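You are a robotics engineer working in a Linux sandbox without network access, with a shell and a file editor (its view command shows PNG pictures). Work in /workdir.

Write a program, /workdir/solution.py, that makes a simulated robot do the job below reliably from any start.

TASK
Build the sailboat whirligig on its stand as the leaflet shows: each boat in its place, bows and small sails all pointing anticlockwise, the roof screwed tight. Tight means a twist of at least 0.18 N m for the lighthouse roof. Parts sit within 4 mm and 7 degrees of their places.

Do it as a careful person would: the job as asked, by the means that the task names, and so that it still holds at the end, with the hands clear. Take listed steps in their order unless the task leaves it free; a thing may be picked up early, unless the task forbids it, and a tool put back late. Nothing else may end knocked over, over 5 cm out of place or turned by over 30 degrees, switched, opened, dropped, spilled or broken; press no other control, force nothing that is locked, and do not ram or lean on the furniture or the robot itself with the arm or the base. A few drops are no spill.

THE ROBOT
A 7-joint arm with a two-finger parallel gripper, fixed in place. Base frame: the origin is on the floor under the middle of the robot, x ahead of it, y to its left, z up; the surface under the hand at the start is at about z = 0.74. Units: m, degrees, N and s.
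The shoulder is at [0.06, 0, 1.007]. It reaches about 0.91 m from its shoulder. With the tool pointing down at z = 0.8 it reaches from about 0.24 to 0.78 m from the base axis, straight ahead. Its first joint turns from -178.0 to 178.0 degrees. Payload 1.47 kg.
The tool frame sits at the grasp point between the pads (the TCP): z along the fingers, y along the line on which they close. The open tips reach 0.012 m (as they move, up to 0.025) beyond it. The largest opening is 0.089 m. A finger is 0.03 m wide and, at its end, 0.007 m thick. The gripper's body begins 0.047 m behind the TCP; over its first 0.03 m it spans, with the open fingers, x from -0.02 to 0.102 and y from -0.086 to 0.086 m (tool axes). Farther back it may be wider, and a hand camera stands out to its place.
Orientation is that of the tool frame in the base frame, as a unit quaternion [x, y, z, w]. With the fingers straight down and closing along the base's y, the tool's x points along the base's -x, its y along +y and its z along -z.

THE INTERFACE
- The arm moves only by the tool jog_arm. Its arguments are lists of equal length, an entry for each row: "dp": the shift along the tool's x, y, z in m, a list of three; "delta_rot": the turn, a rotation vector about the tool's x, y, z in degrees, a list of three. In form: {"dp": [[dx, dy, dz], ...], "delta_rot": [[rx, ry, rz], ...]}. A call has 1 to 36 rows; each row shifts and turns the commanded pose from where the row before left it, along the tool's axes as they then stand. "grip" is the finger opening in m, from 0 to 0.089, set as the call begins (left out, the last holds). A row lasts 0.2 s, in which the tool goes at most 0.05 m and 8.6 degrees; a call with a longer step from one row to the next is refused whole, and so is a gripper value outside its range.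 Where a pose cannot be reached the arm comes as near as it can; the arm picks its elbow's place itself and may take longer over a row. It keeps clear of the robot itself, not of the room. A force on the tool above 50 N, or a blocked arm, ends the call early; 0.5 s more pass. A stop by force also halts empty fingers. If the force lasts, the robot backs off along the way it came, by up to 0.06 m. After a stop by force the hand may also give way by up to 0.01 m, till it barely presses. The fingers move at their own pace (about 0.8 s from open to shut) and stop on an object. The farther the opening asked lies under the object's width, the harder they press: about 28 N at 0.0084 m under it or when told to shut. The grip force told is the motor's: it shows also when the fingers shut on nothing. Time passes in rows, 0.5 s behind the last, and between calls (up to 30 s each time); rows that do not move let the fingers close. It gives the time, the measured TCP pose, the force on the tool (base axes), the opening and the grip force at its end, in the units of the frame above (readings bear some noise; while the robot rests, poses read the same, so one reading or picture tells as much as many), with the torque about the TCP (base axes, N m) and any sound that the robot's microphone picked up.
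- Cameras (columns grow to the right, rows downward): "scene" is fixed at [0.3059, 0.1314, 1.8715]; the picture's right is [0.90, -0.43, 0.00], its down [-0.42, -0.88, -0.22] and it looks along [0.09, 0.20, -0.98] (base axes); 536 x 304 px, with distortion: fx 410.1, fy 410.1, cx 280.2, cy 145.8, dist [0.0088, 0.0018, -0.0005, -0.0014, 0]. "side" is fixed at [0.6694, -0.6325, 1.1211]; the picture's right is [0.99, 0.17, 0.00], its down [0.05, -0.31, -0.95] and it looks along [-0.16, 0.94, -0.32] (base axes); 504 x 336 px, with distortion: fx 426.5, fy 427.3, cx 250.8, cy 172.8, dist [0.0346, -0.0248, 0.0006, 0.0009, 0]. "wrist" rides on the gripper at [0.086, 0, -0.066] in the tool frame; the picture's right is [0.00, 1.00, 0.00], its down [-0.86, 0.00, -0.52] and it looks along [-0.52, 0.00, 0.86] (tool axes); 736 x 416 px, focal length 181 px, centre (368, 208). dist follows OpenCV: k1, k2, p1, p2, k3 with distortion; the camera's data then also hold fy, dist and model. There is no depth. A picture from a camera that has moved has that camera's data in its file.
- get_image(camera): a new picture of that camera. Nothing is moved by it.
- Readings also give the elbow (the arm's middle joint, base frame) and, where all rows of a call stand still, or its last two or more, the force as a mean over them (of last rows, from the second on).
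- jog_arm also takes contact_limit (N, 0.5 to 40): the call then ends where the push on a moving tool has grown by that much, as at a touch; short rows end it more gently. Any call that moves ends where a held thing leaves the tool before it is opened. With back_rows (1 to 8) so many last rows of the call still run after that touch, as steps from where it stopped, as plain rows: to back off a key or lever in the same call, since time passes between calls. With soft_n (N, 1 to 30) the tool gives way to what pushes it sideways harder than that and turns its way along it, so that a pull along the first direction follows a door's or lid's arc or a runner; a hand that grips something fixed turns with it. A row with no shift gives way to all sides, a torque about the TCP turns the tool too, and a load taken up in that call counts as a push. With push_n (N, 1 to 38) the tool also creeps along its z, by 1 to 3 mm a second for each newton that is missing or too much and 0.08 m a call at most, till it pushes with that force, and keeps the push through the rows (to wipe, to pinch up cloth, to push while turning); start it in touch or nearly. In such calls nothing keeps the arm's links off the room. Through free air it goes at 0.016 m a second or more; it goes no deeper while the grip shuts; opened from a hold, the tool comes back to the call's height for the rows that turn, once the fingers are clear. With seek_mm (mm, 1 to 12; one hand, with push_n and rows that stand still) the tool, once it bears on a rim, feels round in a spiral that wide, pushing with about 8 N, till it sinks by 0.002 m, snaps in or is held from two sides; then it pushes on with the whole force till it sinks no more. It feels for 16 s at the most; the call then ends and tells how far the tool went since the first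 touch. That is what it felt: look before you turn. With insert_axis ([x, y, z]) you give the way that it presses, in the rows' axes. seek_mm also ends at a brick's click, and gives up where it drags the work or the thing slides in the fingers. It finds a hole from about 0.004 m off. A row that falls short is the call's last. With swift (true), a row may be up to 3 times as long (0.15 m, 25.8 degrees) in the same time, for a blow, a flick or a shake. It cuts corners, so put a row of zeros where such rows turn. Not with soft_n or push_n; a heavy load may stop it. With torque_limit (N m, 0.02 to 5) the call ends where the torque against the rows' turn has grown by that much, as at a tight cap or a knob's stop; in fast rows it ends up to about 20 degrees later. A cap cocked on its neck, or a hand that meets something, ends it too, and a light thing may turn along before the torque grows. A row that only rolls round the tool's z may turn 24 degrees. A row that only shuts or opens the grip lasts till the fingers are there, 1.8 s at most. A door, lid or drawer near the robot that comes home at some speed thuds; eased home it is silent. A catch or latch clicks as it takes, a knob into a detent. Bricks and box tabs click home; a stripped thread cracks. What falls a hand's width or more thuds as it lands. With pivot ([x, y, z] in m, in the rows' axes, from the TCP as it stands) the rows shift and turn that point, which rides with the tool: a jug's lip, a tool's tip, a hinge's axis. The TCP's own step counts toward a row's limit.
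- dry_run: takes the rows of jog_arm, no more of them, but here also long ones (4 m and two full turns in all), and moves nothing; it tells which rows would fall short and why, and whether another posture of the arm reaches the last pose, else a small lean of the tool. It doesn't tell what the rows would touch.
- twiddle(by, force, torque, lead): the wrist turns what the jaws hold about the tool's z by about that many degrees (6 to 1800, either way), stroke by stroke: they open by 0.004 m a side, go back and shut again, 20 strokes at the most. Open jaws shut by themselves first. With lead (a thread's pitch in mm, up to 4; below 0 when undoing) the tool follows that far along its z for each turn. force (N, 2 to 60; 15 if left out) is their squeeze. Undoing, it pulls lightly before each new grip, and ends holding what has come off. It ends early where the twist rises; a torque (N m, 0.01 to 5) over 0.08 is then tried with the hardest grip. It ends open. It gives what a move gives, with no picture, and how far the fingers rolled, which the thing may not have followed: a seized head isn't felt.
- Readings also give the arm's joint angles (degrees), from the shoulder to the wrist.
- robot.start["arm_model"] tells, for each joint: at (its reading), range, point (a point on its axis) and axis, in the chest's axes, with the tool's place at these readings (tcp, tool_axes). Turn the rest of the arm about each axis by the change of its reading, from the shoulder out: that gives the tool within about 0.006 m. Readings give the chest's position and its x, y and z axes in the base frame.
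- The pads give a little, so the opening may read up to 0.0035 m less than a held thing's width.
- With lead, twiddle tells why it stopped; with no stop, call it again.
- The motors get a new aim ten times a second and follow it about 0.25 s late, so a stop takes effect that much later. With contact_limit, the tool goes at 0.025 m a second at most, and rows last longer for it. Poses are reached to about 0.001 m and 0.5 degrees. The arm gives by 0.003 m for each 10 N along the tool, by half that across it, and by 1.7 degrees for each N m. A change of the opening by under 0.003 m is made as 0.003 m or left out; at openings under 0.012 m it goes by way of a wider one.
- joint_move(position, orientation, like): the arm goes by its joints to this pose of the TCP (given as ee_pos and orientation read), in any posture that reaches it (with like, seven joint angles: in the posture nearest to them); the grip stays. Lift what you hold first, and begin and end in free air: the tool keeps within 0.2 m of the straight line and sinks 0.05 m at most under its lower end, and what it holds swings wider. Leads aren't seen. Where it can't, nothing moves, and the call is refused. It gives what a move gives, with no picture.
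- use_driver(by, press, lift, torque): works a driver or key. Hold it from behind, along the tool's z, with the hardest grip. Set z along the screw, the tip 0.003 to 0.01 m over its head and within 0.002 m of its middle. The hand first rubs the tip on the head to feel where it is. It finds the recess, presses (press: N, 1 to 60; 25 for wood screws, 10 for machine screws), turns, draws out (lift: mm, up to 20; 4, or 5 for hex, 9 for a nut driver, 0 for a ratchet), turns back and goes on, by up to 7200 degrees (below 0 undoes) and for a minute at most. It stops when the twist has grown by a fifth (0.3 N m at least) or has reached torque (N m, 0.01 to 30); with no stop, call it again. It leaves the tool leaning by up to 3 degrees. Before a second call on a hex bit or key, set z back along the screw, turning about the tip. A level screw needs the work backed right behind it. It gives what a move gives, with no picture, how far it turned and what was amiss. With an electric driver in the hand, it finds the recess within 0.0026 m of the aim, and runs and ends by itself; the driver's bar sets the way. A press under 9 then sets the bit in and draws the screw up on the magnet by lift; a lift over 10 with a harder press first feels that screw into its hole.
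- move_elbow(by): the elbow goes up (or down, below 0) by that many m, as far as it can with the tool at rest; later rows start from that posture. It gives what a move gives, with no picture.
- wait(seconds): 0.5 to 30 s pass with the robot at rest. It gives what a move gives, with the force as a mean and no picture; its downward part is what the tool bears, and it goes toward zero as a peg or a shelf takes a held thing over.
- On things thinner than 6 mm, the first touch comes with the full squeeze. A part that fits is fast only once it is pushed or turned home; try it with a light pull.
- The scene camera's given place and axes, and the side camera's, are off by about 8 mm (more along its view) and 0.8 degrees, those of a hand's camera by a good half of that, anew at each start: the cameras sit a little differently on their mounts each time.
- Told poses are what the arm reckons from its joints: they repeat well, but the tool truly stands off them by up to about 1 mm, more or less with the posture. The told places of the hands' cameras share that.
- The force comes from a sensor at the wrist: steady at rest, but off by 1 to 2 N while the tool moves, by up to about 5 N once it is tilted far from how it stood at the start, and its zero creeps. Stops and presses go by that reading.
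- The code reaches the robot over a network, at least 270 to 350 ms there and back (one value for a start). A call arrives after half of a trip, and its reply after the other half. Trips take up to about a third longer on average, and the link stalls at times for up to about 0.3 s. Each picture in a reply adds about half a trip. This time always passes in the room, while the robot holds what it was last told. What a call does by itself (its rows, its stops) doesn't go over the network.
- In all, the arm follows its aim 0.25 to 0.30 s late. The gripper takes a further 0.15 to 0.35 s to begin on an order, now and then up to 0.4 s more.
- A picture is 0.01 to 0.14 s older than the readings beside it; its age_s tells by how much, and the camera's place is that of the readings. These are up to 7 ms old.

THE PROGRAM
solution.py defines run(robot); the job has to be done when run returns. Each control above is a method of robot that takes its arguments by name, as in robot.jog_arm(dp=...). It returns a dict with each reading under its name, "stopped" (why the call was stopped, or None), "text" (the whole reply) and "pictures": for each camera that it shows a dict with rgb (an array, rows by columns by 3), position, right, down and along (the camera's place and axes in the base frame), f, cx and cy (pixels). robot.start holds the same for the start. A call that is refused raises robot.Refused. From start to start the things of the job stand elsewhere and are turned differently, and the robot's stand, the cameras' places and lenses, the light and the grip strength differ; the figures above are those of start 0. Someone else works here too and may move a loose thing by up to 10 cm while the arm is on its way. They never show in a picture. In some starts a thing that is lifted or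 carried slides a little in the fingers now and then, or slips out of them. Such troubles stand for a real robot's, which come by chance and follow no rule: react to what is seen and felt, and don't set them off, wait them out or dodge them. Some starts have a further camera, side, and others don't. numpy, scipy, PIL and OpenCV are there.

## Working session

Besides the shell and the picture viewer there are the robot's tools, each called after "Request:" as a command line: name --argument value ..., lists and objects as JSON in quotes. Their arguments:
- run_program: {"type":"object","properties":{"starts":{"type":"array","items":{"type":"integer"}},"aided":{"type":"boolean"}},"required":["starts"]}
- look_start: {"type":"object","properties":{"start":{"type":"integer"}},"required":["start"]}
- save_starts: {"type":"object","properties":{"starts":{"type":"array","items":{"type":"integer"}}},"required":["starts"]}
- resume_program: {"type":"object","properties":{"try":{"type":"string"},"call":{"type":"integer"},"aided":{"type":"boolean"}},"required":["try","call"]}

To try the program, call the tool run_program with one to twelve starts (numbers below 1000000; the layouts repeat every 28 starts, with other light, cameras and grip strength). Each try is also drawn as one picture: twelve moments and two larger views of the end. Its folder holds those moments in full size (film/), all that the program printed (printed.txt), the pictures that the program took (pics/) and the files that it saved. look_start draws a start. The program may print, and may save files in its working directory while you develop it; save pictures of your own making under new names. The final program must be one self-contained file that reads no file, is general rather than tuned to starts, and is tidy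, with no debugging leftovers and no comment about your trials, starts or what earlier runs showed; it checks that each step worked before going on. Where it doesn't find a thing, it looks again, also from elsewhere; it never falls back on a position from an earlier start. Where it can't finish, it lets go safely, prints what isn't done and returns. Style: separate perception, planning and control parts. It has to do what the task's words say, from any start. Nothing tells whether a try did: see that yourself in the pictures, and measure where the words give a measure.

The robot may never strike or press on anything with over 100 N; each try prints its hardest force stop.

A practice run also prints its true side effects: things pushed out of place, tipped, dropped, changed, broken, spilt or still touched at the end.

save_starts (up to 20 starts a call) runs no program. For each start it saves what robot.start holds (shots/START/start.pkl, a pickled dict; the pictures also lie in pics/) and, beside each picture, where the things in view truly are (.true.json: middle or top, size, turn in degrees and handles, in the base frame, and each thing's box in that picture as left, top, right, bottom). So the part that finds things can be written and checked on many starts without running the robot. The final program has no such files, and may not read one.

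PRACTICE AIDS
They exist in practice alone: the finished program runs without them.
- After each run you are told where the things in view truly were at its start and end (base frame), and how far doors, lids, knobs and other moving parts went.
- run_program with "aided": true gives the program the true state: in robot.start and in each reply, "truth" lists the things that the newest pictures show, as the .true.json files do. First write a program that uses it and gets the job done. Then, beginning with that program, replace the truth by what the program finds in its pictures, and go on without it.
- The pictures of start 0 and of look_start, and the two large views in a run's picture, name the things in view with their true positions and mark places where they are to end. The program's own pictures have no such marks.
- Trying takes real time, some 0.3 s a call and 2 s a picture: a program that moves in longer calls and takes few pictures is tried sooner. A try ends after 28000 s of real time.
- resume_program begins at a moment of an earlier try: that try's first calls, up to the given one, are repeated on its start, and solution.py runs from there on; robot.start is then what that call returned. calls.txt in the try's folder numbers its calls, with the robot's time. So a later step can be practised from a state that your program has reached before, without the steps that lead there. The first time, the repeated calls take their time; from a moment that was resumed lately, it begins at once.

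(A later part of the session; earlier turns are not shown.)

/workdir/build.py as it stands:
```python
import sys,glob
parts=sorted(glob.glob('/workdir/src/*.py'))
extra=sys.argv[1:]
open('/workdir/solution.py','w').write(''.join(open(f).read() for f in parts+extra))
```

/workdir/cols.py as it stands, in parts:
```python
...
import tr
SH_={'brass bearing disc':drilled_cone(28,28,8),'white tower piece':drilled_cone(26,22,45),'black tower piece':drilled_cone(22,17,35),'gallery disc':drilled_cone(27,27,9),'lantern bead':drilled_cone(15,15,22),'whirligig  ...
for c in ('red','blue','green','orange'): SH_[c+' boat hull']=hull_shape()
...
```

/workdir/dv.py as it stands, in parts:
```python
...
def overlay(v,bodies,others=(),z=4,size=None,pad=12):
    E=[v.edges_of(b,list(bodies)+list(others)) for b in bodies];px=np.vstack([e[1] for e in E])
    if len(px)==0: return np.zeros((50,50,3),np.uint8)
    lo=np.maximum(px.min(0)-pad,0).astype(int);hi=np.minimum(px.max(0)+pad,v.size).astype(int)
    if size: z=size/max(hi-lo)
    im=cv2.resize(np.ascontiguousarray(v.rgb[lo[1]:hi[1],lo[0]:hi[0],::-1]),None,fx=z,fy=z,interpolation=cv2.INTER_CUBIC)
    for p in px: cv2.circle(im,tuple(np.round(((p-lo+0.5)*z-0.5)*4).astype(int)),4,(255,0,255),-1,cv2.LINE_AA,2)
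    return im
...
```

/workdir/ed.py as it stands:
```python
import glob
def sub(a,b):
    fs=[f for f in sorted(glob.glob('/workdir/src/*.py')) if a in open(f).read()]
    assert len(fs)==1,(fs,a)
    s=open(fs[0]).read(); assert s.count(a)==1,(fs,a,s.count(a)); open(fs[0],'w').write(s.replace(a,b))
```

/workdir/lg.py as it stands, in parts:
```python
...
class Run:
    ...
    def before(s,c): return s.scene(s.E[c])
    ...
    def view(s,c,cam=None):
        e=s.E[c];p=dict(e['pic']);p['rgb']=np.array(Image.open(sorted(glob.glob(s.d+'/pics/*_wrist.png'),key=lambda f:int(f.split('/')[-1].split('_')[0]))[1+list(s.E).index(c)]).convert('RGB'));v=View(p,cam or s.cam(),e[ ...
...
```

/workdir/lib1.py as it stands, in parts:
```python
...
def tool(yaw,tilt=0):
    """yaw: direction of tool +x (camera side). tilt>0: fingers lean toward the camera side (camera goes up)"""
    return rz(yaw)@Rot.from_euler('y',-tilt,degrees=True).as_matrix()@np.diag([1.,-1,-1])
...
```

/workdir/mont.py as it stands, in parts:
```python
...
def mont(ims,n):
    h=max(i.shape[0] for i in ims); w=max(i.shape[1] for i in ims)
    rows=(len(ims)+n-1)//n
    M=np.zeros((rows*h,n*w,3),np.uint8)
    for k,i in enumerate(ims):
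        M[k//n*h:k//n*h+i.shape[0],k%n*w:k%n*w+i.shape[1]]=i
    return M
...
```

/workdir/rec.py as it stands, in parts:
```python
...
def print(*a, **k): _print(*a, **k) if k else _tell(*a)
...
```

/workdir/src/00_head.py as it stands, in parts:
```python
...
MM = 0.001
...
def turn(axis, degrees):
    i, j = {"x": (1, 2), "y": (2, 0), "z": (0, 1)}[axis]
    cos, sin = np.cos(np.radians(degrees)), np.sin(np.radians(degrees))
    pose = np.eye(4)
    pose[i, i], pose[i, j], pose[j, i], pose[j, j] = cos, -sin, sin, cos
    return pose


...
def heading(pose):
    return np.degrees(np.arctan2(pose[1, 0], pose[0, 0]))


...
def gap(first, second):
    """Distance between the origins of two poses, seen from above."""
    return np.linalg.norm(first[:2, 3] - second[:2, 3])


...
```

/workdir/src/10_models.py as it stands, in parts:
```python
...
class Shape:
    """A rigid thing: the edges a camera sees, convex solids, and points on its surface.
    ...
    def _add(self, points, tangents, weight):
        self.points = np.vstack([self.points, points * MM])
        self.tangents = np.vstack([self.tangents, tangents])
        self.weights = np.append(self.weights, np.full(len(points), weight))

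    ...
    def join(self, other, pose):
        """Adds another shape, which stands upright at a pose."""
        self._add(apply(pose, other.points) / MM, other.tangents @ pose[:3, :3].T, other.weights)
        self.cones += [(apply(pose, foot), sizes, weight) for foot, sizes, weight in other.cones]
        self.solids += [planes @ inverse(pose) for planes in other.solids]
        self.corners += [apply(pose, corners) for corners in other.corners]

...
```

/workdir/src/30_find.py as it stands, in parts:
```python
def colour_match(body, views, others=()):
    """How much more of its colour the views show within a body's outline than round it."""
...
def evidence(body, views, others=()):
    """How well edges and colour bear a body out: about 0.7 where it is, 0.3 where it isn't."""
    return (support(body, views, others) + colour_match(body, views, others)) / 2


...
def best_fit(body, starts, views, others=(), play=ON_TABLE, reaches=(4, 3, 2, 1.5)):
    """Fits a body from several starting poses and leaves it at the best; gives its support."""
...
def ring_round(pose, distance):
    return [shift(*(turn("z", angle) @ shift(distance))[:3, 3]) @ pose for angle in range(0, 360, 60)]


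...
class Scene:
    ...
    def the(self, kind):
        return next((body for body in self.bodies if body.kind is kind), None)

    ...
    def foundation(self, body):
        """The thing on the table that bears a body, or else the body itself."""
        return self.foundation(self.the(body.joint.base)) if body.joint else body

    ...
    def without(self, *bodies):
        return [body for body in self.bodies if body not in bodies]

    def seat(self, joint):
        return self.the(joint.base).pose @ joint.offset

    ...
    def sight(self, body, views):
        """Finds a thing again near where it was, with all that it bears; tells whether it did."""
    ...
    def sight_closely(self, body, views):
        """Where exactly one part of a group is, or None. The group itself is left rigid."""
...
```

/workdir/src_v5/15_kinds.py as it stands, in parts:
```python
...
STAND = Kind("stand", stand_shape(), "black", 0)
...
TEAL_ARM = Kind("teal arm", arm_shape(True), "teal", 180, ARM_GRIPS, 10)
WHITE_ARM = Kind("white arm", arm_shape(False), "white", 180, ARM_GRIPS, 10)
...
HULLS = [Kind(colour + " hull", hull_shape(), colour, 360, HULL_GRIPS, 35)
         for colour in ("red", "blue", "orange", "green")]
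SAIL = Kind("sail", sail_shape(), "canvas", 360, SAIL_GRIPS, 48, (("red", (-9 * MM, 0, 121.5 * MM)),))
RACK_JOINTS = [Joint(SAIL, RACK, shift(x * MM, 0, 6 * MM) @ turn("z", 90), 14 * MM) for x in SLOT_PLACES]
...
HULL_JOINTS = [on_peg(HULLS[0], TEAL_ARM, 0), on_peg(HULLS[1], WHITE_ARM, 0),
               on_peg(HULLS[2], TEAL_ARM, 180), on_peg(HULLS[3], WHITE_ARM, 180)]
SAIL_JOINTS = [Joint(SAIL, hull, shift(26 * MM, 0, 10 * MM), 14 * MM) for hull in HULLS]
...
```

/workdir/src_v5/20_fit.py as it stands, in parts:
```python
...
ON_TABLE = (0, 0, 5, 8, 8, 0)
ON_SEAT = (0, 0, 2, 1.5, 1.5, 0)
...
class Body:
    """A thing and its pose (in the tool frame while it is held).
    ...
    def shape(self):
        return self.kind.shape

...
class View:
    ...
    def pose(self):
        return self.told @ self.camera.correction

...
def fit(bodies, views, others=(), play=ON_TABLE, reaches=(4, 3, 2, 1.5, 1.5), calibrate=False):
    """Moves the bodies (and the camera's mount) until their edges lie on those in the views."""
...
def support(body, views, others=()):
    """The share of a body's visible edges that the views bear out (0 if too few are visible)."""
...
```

View /workdir/v/a.png

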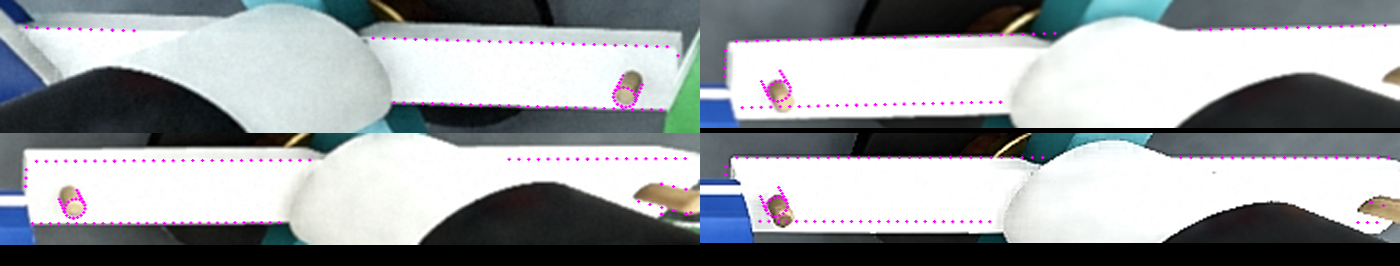

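```bash
cd /workdir; export OMP_NUM_THREADS=1 OPENBLAS_NUM_THREADS=1; cat > wa.py <<'E'
from lg import *
import dataclasses
def full(kind,w):
    s=Shape(); s.join(kind.shape,np.eye(4)); u=kind.shape.underside
    s._add(u.points/MM,u.tangents,w); return dataclasses.replace(kind,shape=s)
for r,c in (('034_start68',274),('028_start42',328),('029_start61',434),('034_start72',293)):
    R=Run(r); v=R.view(c); S=R.before(c); t=[t for t in R.E[c]['truth'] if 'white cross' in t['name']][0]
    S.sight(S.the(STAND),[v]); a=S.the(WHITE_ARM); O=S.without(a); print(r,t['centre'],t['yaw'])
    for k in (WHITE_ARM,full(WHITE_ARM,0.5)):
        res=[]
        for st in [a.pose]+[a.pose@turn('z',y) for y in (-2,2,-4,4)]+ring_round(a.pose,2.5*MM)+ring_round(a.pose,5*MM):
            p=Body(k,st); fit([p],[v],O,ON_SEAT,(3,2,1.5,1.5)); res.append((round(support(p,[v],O),2),round(colour_match(p,[v],O),2),(p.pose[:2,3]*1000).round().tolist(),round(heading(p.pose))))
        print('  ',[tuple(map(lambda x: x if isinstance(x,list) else float(x),q)) for q in sorted(res,reverse=True)[:9:2]])
E
python3 wa.py | cut -c1-220
```

```text
034_start68 [0.443, 0.33, 0.804] -89.0
   [(0.91, 0.75, [443.0, 330.0], 92.0), (0.53, 0.4, [449.0, 327.0], 92.0), (0.51, 0.62, [447.0, 330.0], 90.0), (0.47, 0.42, [449.0, 333.0], 92.0), (0.34, 0.65, [444.0, 329.0], 93.0)]
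   [(0.92, 0.75, [443.0, 330.0], 92.0), (0.47, 0.62, [447.0, 330.0], 90.0), (0.43, 0.4, [449.0, 330.0], 92.0), (0.36, 0.5, [446.0, 330.0], 93.0), (0.34, 0.69, [444.0, 329.0], 93.0)]
028_start42 [0.516, 0.104, 0.804] -63.0
   [(0.54, 0.54, [519.0, 108.0], 117.0), (0.5, 0.88, [515.0, 103.0], 117.0), (0.48, 0.85, [514.0, 102.0], 116.0), (0.41, 0.87, [514.0, 104.0], 117.0), (0.38, 0.88, [516.0, 100.0], 117.0)]
   [(0.61, 0.86, [515.0, 103.0], 117.0), (0.6, 0.86, [515.0, 103.0], 117.0), (0.6, 0.86, [515.0, 103.0], 117.0), (0.5, 0.87, [516.0, 101.0], 117.0), (0.49, 0.87, [517.0, 100.0], 117.0)]
029_start61 [0.382, 0.387, 0.804] 160.0
   [(0.58, 0.89, [382.0, 385.0], 160.0), (0.57, 0.88, [382.0, 385.0], 160.0), (0.53, 0.58, [380.0, 391.0], 160.0), (0.46, 0.86, [379.0, 386.0], 160.0), (0.41, 0.85, [385.0, 384.0], 160.0)]
   [(0.66, 0.88, [382.0, 385.0], 160.0), (0.65, 0.87, [382.0, 385.0], 160.0), (0.54, 0.86, [379.0, 386.0], 160.0), (0.52, 0.87, [385.0, 384.0], 160.0), (0.5, 0.77, [381.0, 384.0], 159.0)]
034_start72 [0.398, -0.06, 0.804] -65.0
   [(0.6, 0.55, [401.0, -54.0], 115.0), (0.5, 0.87, [397.0, -59.0], 115.0), (0.48, 0.88, [397.0, -60.0], 115.0), (0.41, 0.87, [396.0, -57.0], 116.0), (0.39, 0.86, [394.0, -54.0], 115.0)]
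   [(0.59, 0.88, [397.0, -59.0], 115.0), (0.58, 0.88, [397.0, -59.0], 115.0), (0.52, 0.87, [396.0, -58.0], 115.0), (0.51, 0.87, [398.0, -62.0], 115.0), (0.49, 0.86, [394.0, -54.0], 115.0)]
```

```bash
cd /workdir; export OMP_NUM_THREADS=1 OPENBLAS_NUM_THREADS=1; python3 - <<'E'
from ed import sub
sub('''        probe = Body(body.kind, body.pose)
        play = ON_SEAT if body.kind.symmetry else (0, 0, 0) + ON_SEAT[3:]
        for spread in (1, 2):
            starts = [probe.pose]
            if body.kind.symmetry:
                starts += [body.pose @ turn("z", spread * yaw) for yaw in (-2, 2)]
                starts += ring_round(body.pose, spread * 2.5 * MM)
            merit = best_fit(probe, starts, views, self.without(body), play, (3, 2, 1.5, 1.5))
            if merit > 0.7:
                break
        return probe.pose if merit > 0.45 else None
''','''        probe, others = Body(body.kind, body.pose), self.without(body)
        starts, play = [body.pose], (0, 0, 0) + ON_SEAT[3:]
        if body.kind.symmetry:
            starts += [body.pose @ turn("z", yaw) for yaw in (-2, 2)]
            starts, play = starts + ring_round(body.pose, 2.5 * MM) + ring_round(body.pose, 5 * MM), ON_SEAT
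        best_fit(probe, starts, views, others, play, (3, 2, 1.5, 1.5), evidence)
        return probe.pose if support(probe, views, others) > 0.42 else None
''')
sub('''def best_fit(body, starts, views, others=(), play=ON_TABLE, reaches=(4, 3, 2, 1.5)):
    """Fits a body from several starting poses and leaves it at the best; gives its support."""''','''def best_fit(body, starts, views, others=(), play=ON_TABLE, reaches=(4, 3, 2, 1.5), merit=support):
    """Fits a body from several starting poses and leaves it at the best; gives its merit there."""''')
sub('''        best = max(best, (support(body, views, others), body.pose), key=itemgetter(0))''','''        best = max(best, (merit(body, views, others), body.pose), key=itemgetter(0))''')
E
cat > sc.py <<'E'
from lg import *
import time
def old(S,body,views):
    probe = Body(body.kind, body.pose)
    starts = [body.pose @ turn("z", yaw) for yaw in (0, -2, 2)] + ring_round(body.pose, 2.5 * MM)
    merit = best_fit(probe, starts, views, S.without(body), ON_SEAT, (3, 2, 1.5, 1.5)); return probe.pose,merit
n=0;D=[];T=0
for d in sorted(glob.glob('runs/0'+sys.argv[1]+'*')):
    R=Run(d[5:])
    for c,e in R.E.items():
        if 'line_up' not in e['stack']: continue
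        S=R.before(c); h=S.held
        if h.kind in HULLS: js=[j for j in HULL_JOINTS if j.kind is h.kind]
        elif h.kind is SAIL:
            v=R.view(c); js=sorted([j for j in SAIL_JOINTS+RACK_JOINTS if S.the(j.base)],key=lambda j:gap(S.seat(j),v.tool@h.pose))[:1]
        else: continue
        v=R.view(c); j=js[0]; b=S.the(j.base); S.sight(S.foundation(b),[v])
        p0,m0=old(S,b,[v]); t=time.process_time(); p1=S.sight_closely(b,[v]); T+=time.process_time()-t
        if p1 is None: print(d,c,'None',m0); continue
        dd=np.linalg.norm((p0@j.offset-p1@j.offset)[:3,3])/MM; D.append(dd)
        if dd>0.4: print(d[5:],c,b.kind.name,round(dd,1),round(m0,2),round(support(Body(b.kind,p1),[v],S.without(b)),2))
print(len(D),np.percentile(D,[50,90,99]),T/len(D))
E
(python3 sc.py 2[89] & python3 sc.py 3[34]; wait) 2>&1 | cut -c1-150 | tail -40
```

```text
029_start61 434 white arm 0.4 0.58 0.58
97 [0.     0.1065 0.2317] 0.4483182688453603
033_start65 366 white arm 0.5 0.86 0.86
033_start65 384 teal arm 1.4 0.95 0.95
034_start68 274 white arm 7.0 0.53 0.91
96 [0.     0.1429 1.7019] 0.4538176606875
```

```bash
cd /workdir; export OMP_NUM_THREADS=1 OPENBLAS_NUM_THREADS=1; awk '$1>=384 && $1<=392' runs/033_start65/trace.txt | cut -c1-170; python3 - <<'E'
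from lg import *
ims=[]
R=Run('033_start65'); c=384; v=R.view(c); S=R.before(c); print([(t['centre'],t['yaw']) for t in R.E[c]['truth'] if 'teal' in t['name']])
S.sight(S.the(STAND),[v]); a=S.the(TEAL_ARM); O=S.without(a); print(a.pose[:3,3],heading(a.pose))
res=[]
for st in [a.pose]+[a.pose@turn('z',y) for y in (-2,2)]+ring_round(a.pose,2.5*MM)+ring_round(a.pose,5*MM):
    p=Body(TEAL_ARM,st); fit([p],[v],O,ON_SEAT,(3,2,1.5,1.5)); print(round(support(p,[v],O),3),round(colour_match(p,[v],O),3),(p.pose[:2,3]*1000).round(1).tolist(),round(heading(p.pose),1))
p=S.sight_closely(a,[v])
cv2.imwrite('v/a.png',mont([cv2.resize(v.rgb[:,:,::-1],None,fx=1.2,fy=1.2),overlay(v,[Body(TEAL_ARM,p)],O,size=700)],2))
E
```

```text
 384  954.9    true held orange boat hull [0.1 0.  0.2] 0
 384  954.9  sight stand True [ 1.6 -0.3 -0. ] [0.  0.  0.2] 0.24 0.56
 384  954.9  closely teal arm [0.2 0.4 0. ] [0.  0.  0.1] 0.95
 384  954.9  held True [0.5 0.3 0. ] [0. 0. 0.] free [-0.6  0.2  0.3] [-0.1 -0.6 -0. ] 0.70 [ 16 -38  18 165  13  52  33]
 392  972.8  down taps 4 [ 8.6 10.5  7.5  0.3] F [0.2, -0.6, -0.4]
 392  972.8  let go [-0.7  0.6  0.3] [-0.2  0.1  0.1] F [0.2, -0.6, -0.4]
[([0.314, 0.273, 0.804], 79.0)]
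[0.3146 0.2716 0.788 ] 79.08327898279086
0.937 0.967 [314.7, 271.6] 79.2
0.936 0.96 [314.7, 271.6] 79.2
0.938 0.967 [314.7, 271.6] 79.2
0.948 0.955 [314.8, 272.1] 79.2
0.923 0.959 [315.2, 273.9] 79.2
0.945 0.967 [315.0, 273.5] 79.2
0.931 0.968 [314.6, 271.2] 79.2
0.947 0.961 [314.3, 269.3] 79.2
0.94 0.956 [314.4, 269.8] 79.2
0.594 0.587 [321.2, 271.4] 79.4
0.95 0.958 [315.6, 276.3] 79.2
0.099 0.819 [312.3, 275.9] 79.6
0.129 0.61 [309.2, 271.7] 78.7
0.924 0.968 [313.8, 267.0] 79.2
0.485 0.801 [316.8, 267.4] 77.3
```

View /workdir/v/a.png

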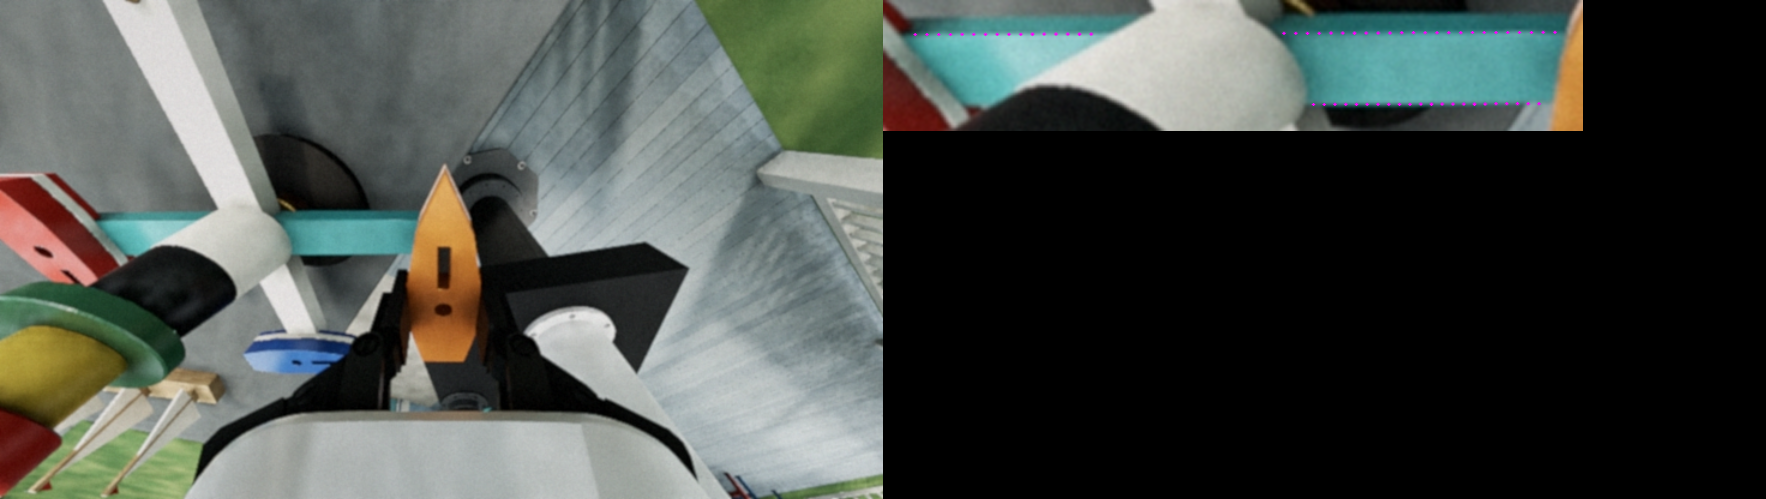

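```bash
cd /workdir; export OMP_NUM_THREADS=1 OPENBLAS_NUM_THREADS=1; python3 - <<'E'
from ed import sub
sub('''        best_fit(probe, starts, views, others, play, (3, 2, 1.5, 1.5), evidence)
''','''        best_fit(probe, starts, views, others, play, (3, 2, 1.5, 1.5),
                 lambda *fitted: evidence(*fitted) - 7 * gap(probe.pose, body.pose))
''')
E
(python3 sc.py 2[89] & python3 sc.py 3[34]; wait) 2>&1 | cut -c1-150 | tail -20; python3 build.py rec.py
```

```text
029_start61 434 white arm 0.4 0.58 0.58
97 [0.     0.1167 0.2317] 0.37431485222680383
033_start65 384 teal arm 0.5 0.95 0.94
034_start68 274 white arm 7.0 0.53 0.91
034_start71 405 teal arm 0.5 0.87 0.86
96 [0.     0.1173 0.8612] 0.38330315819791744
```

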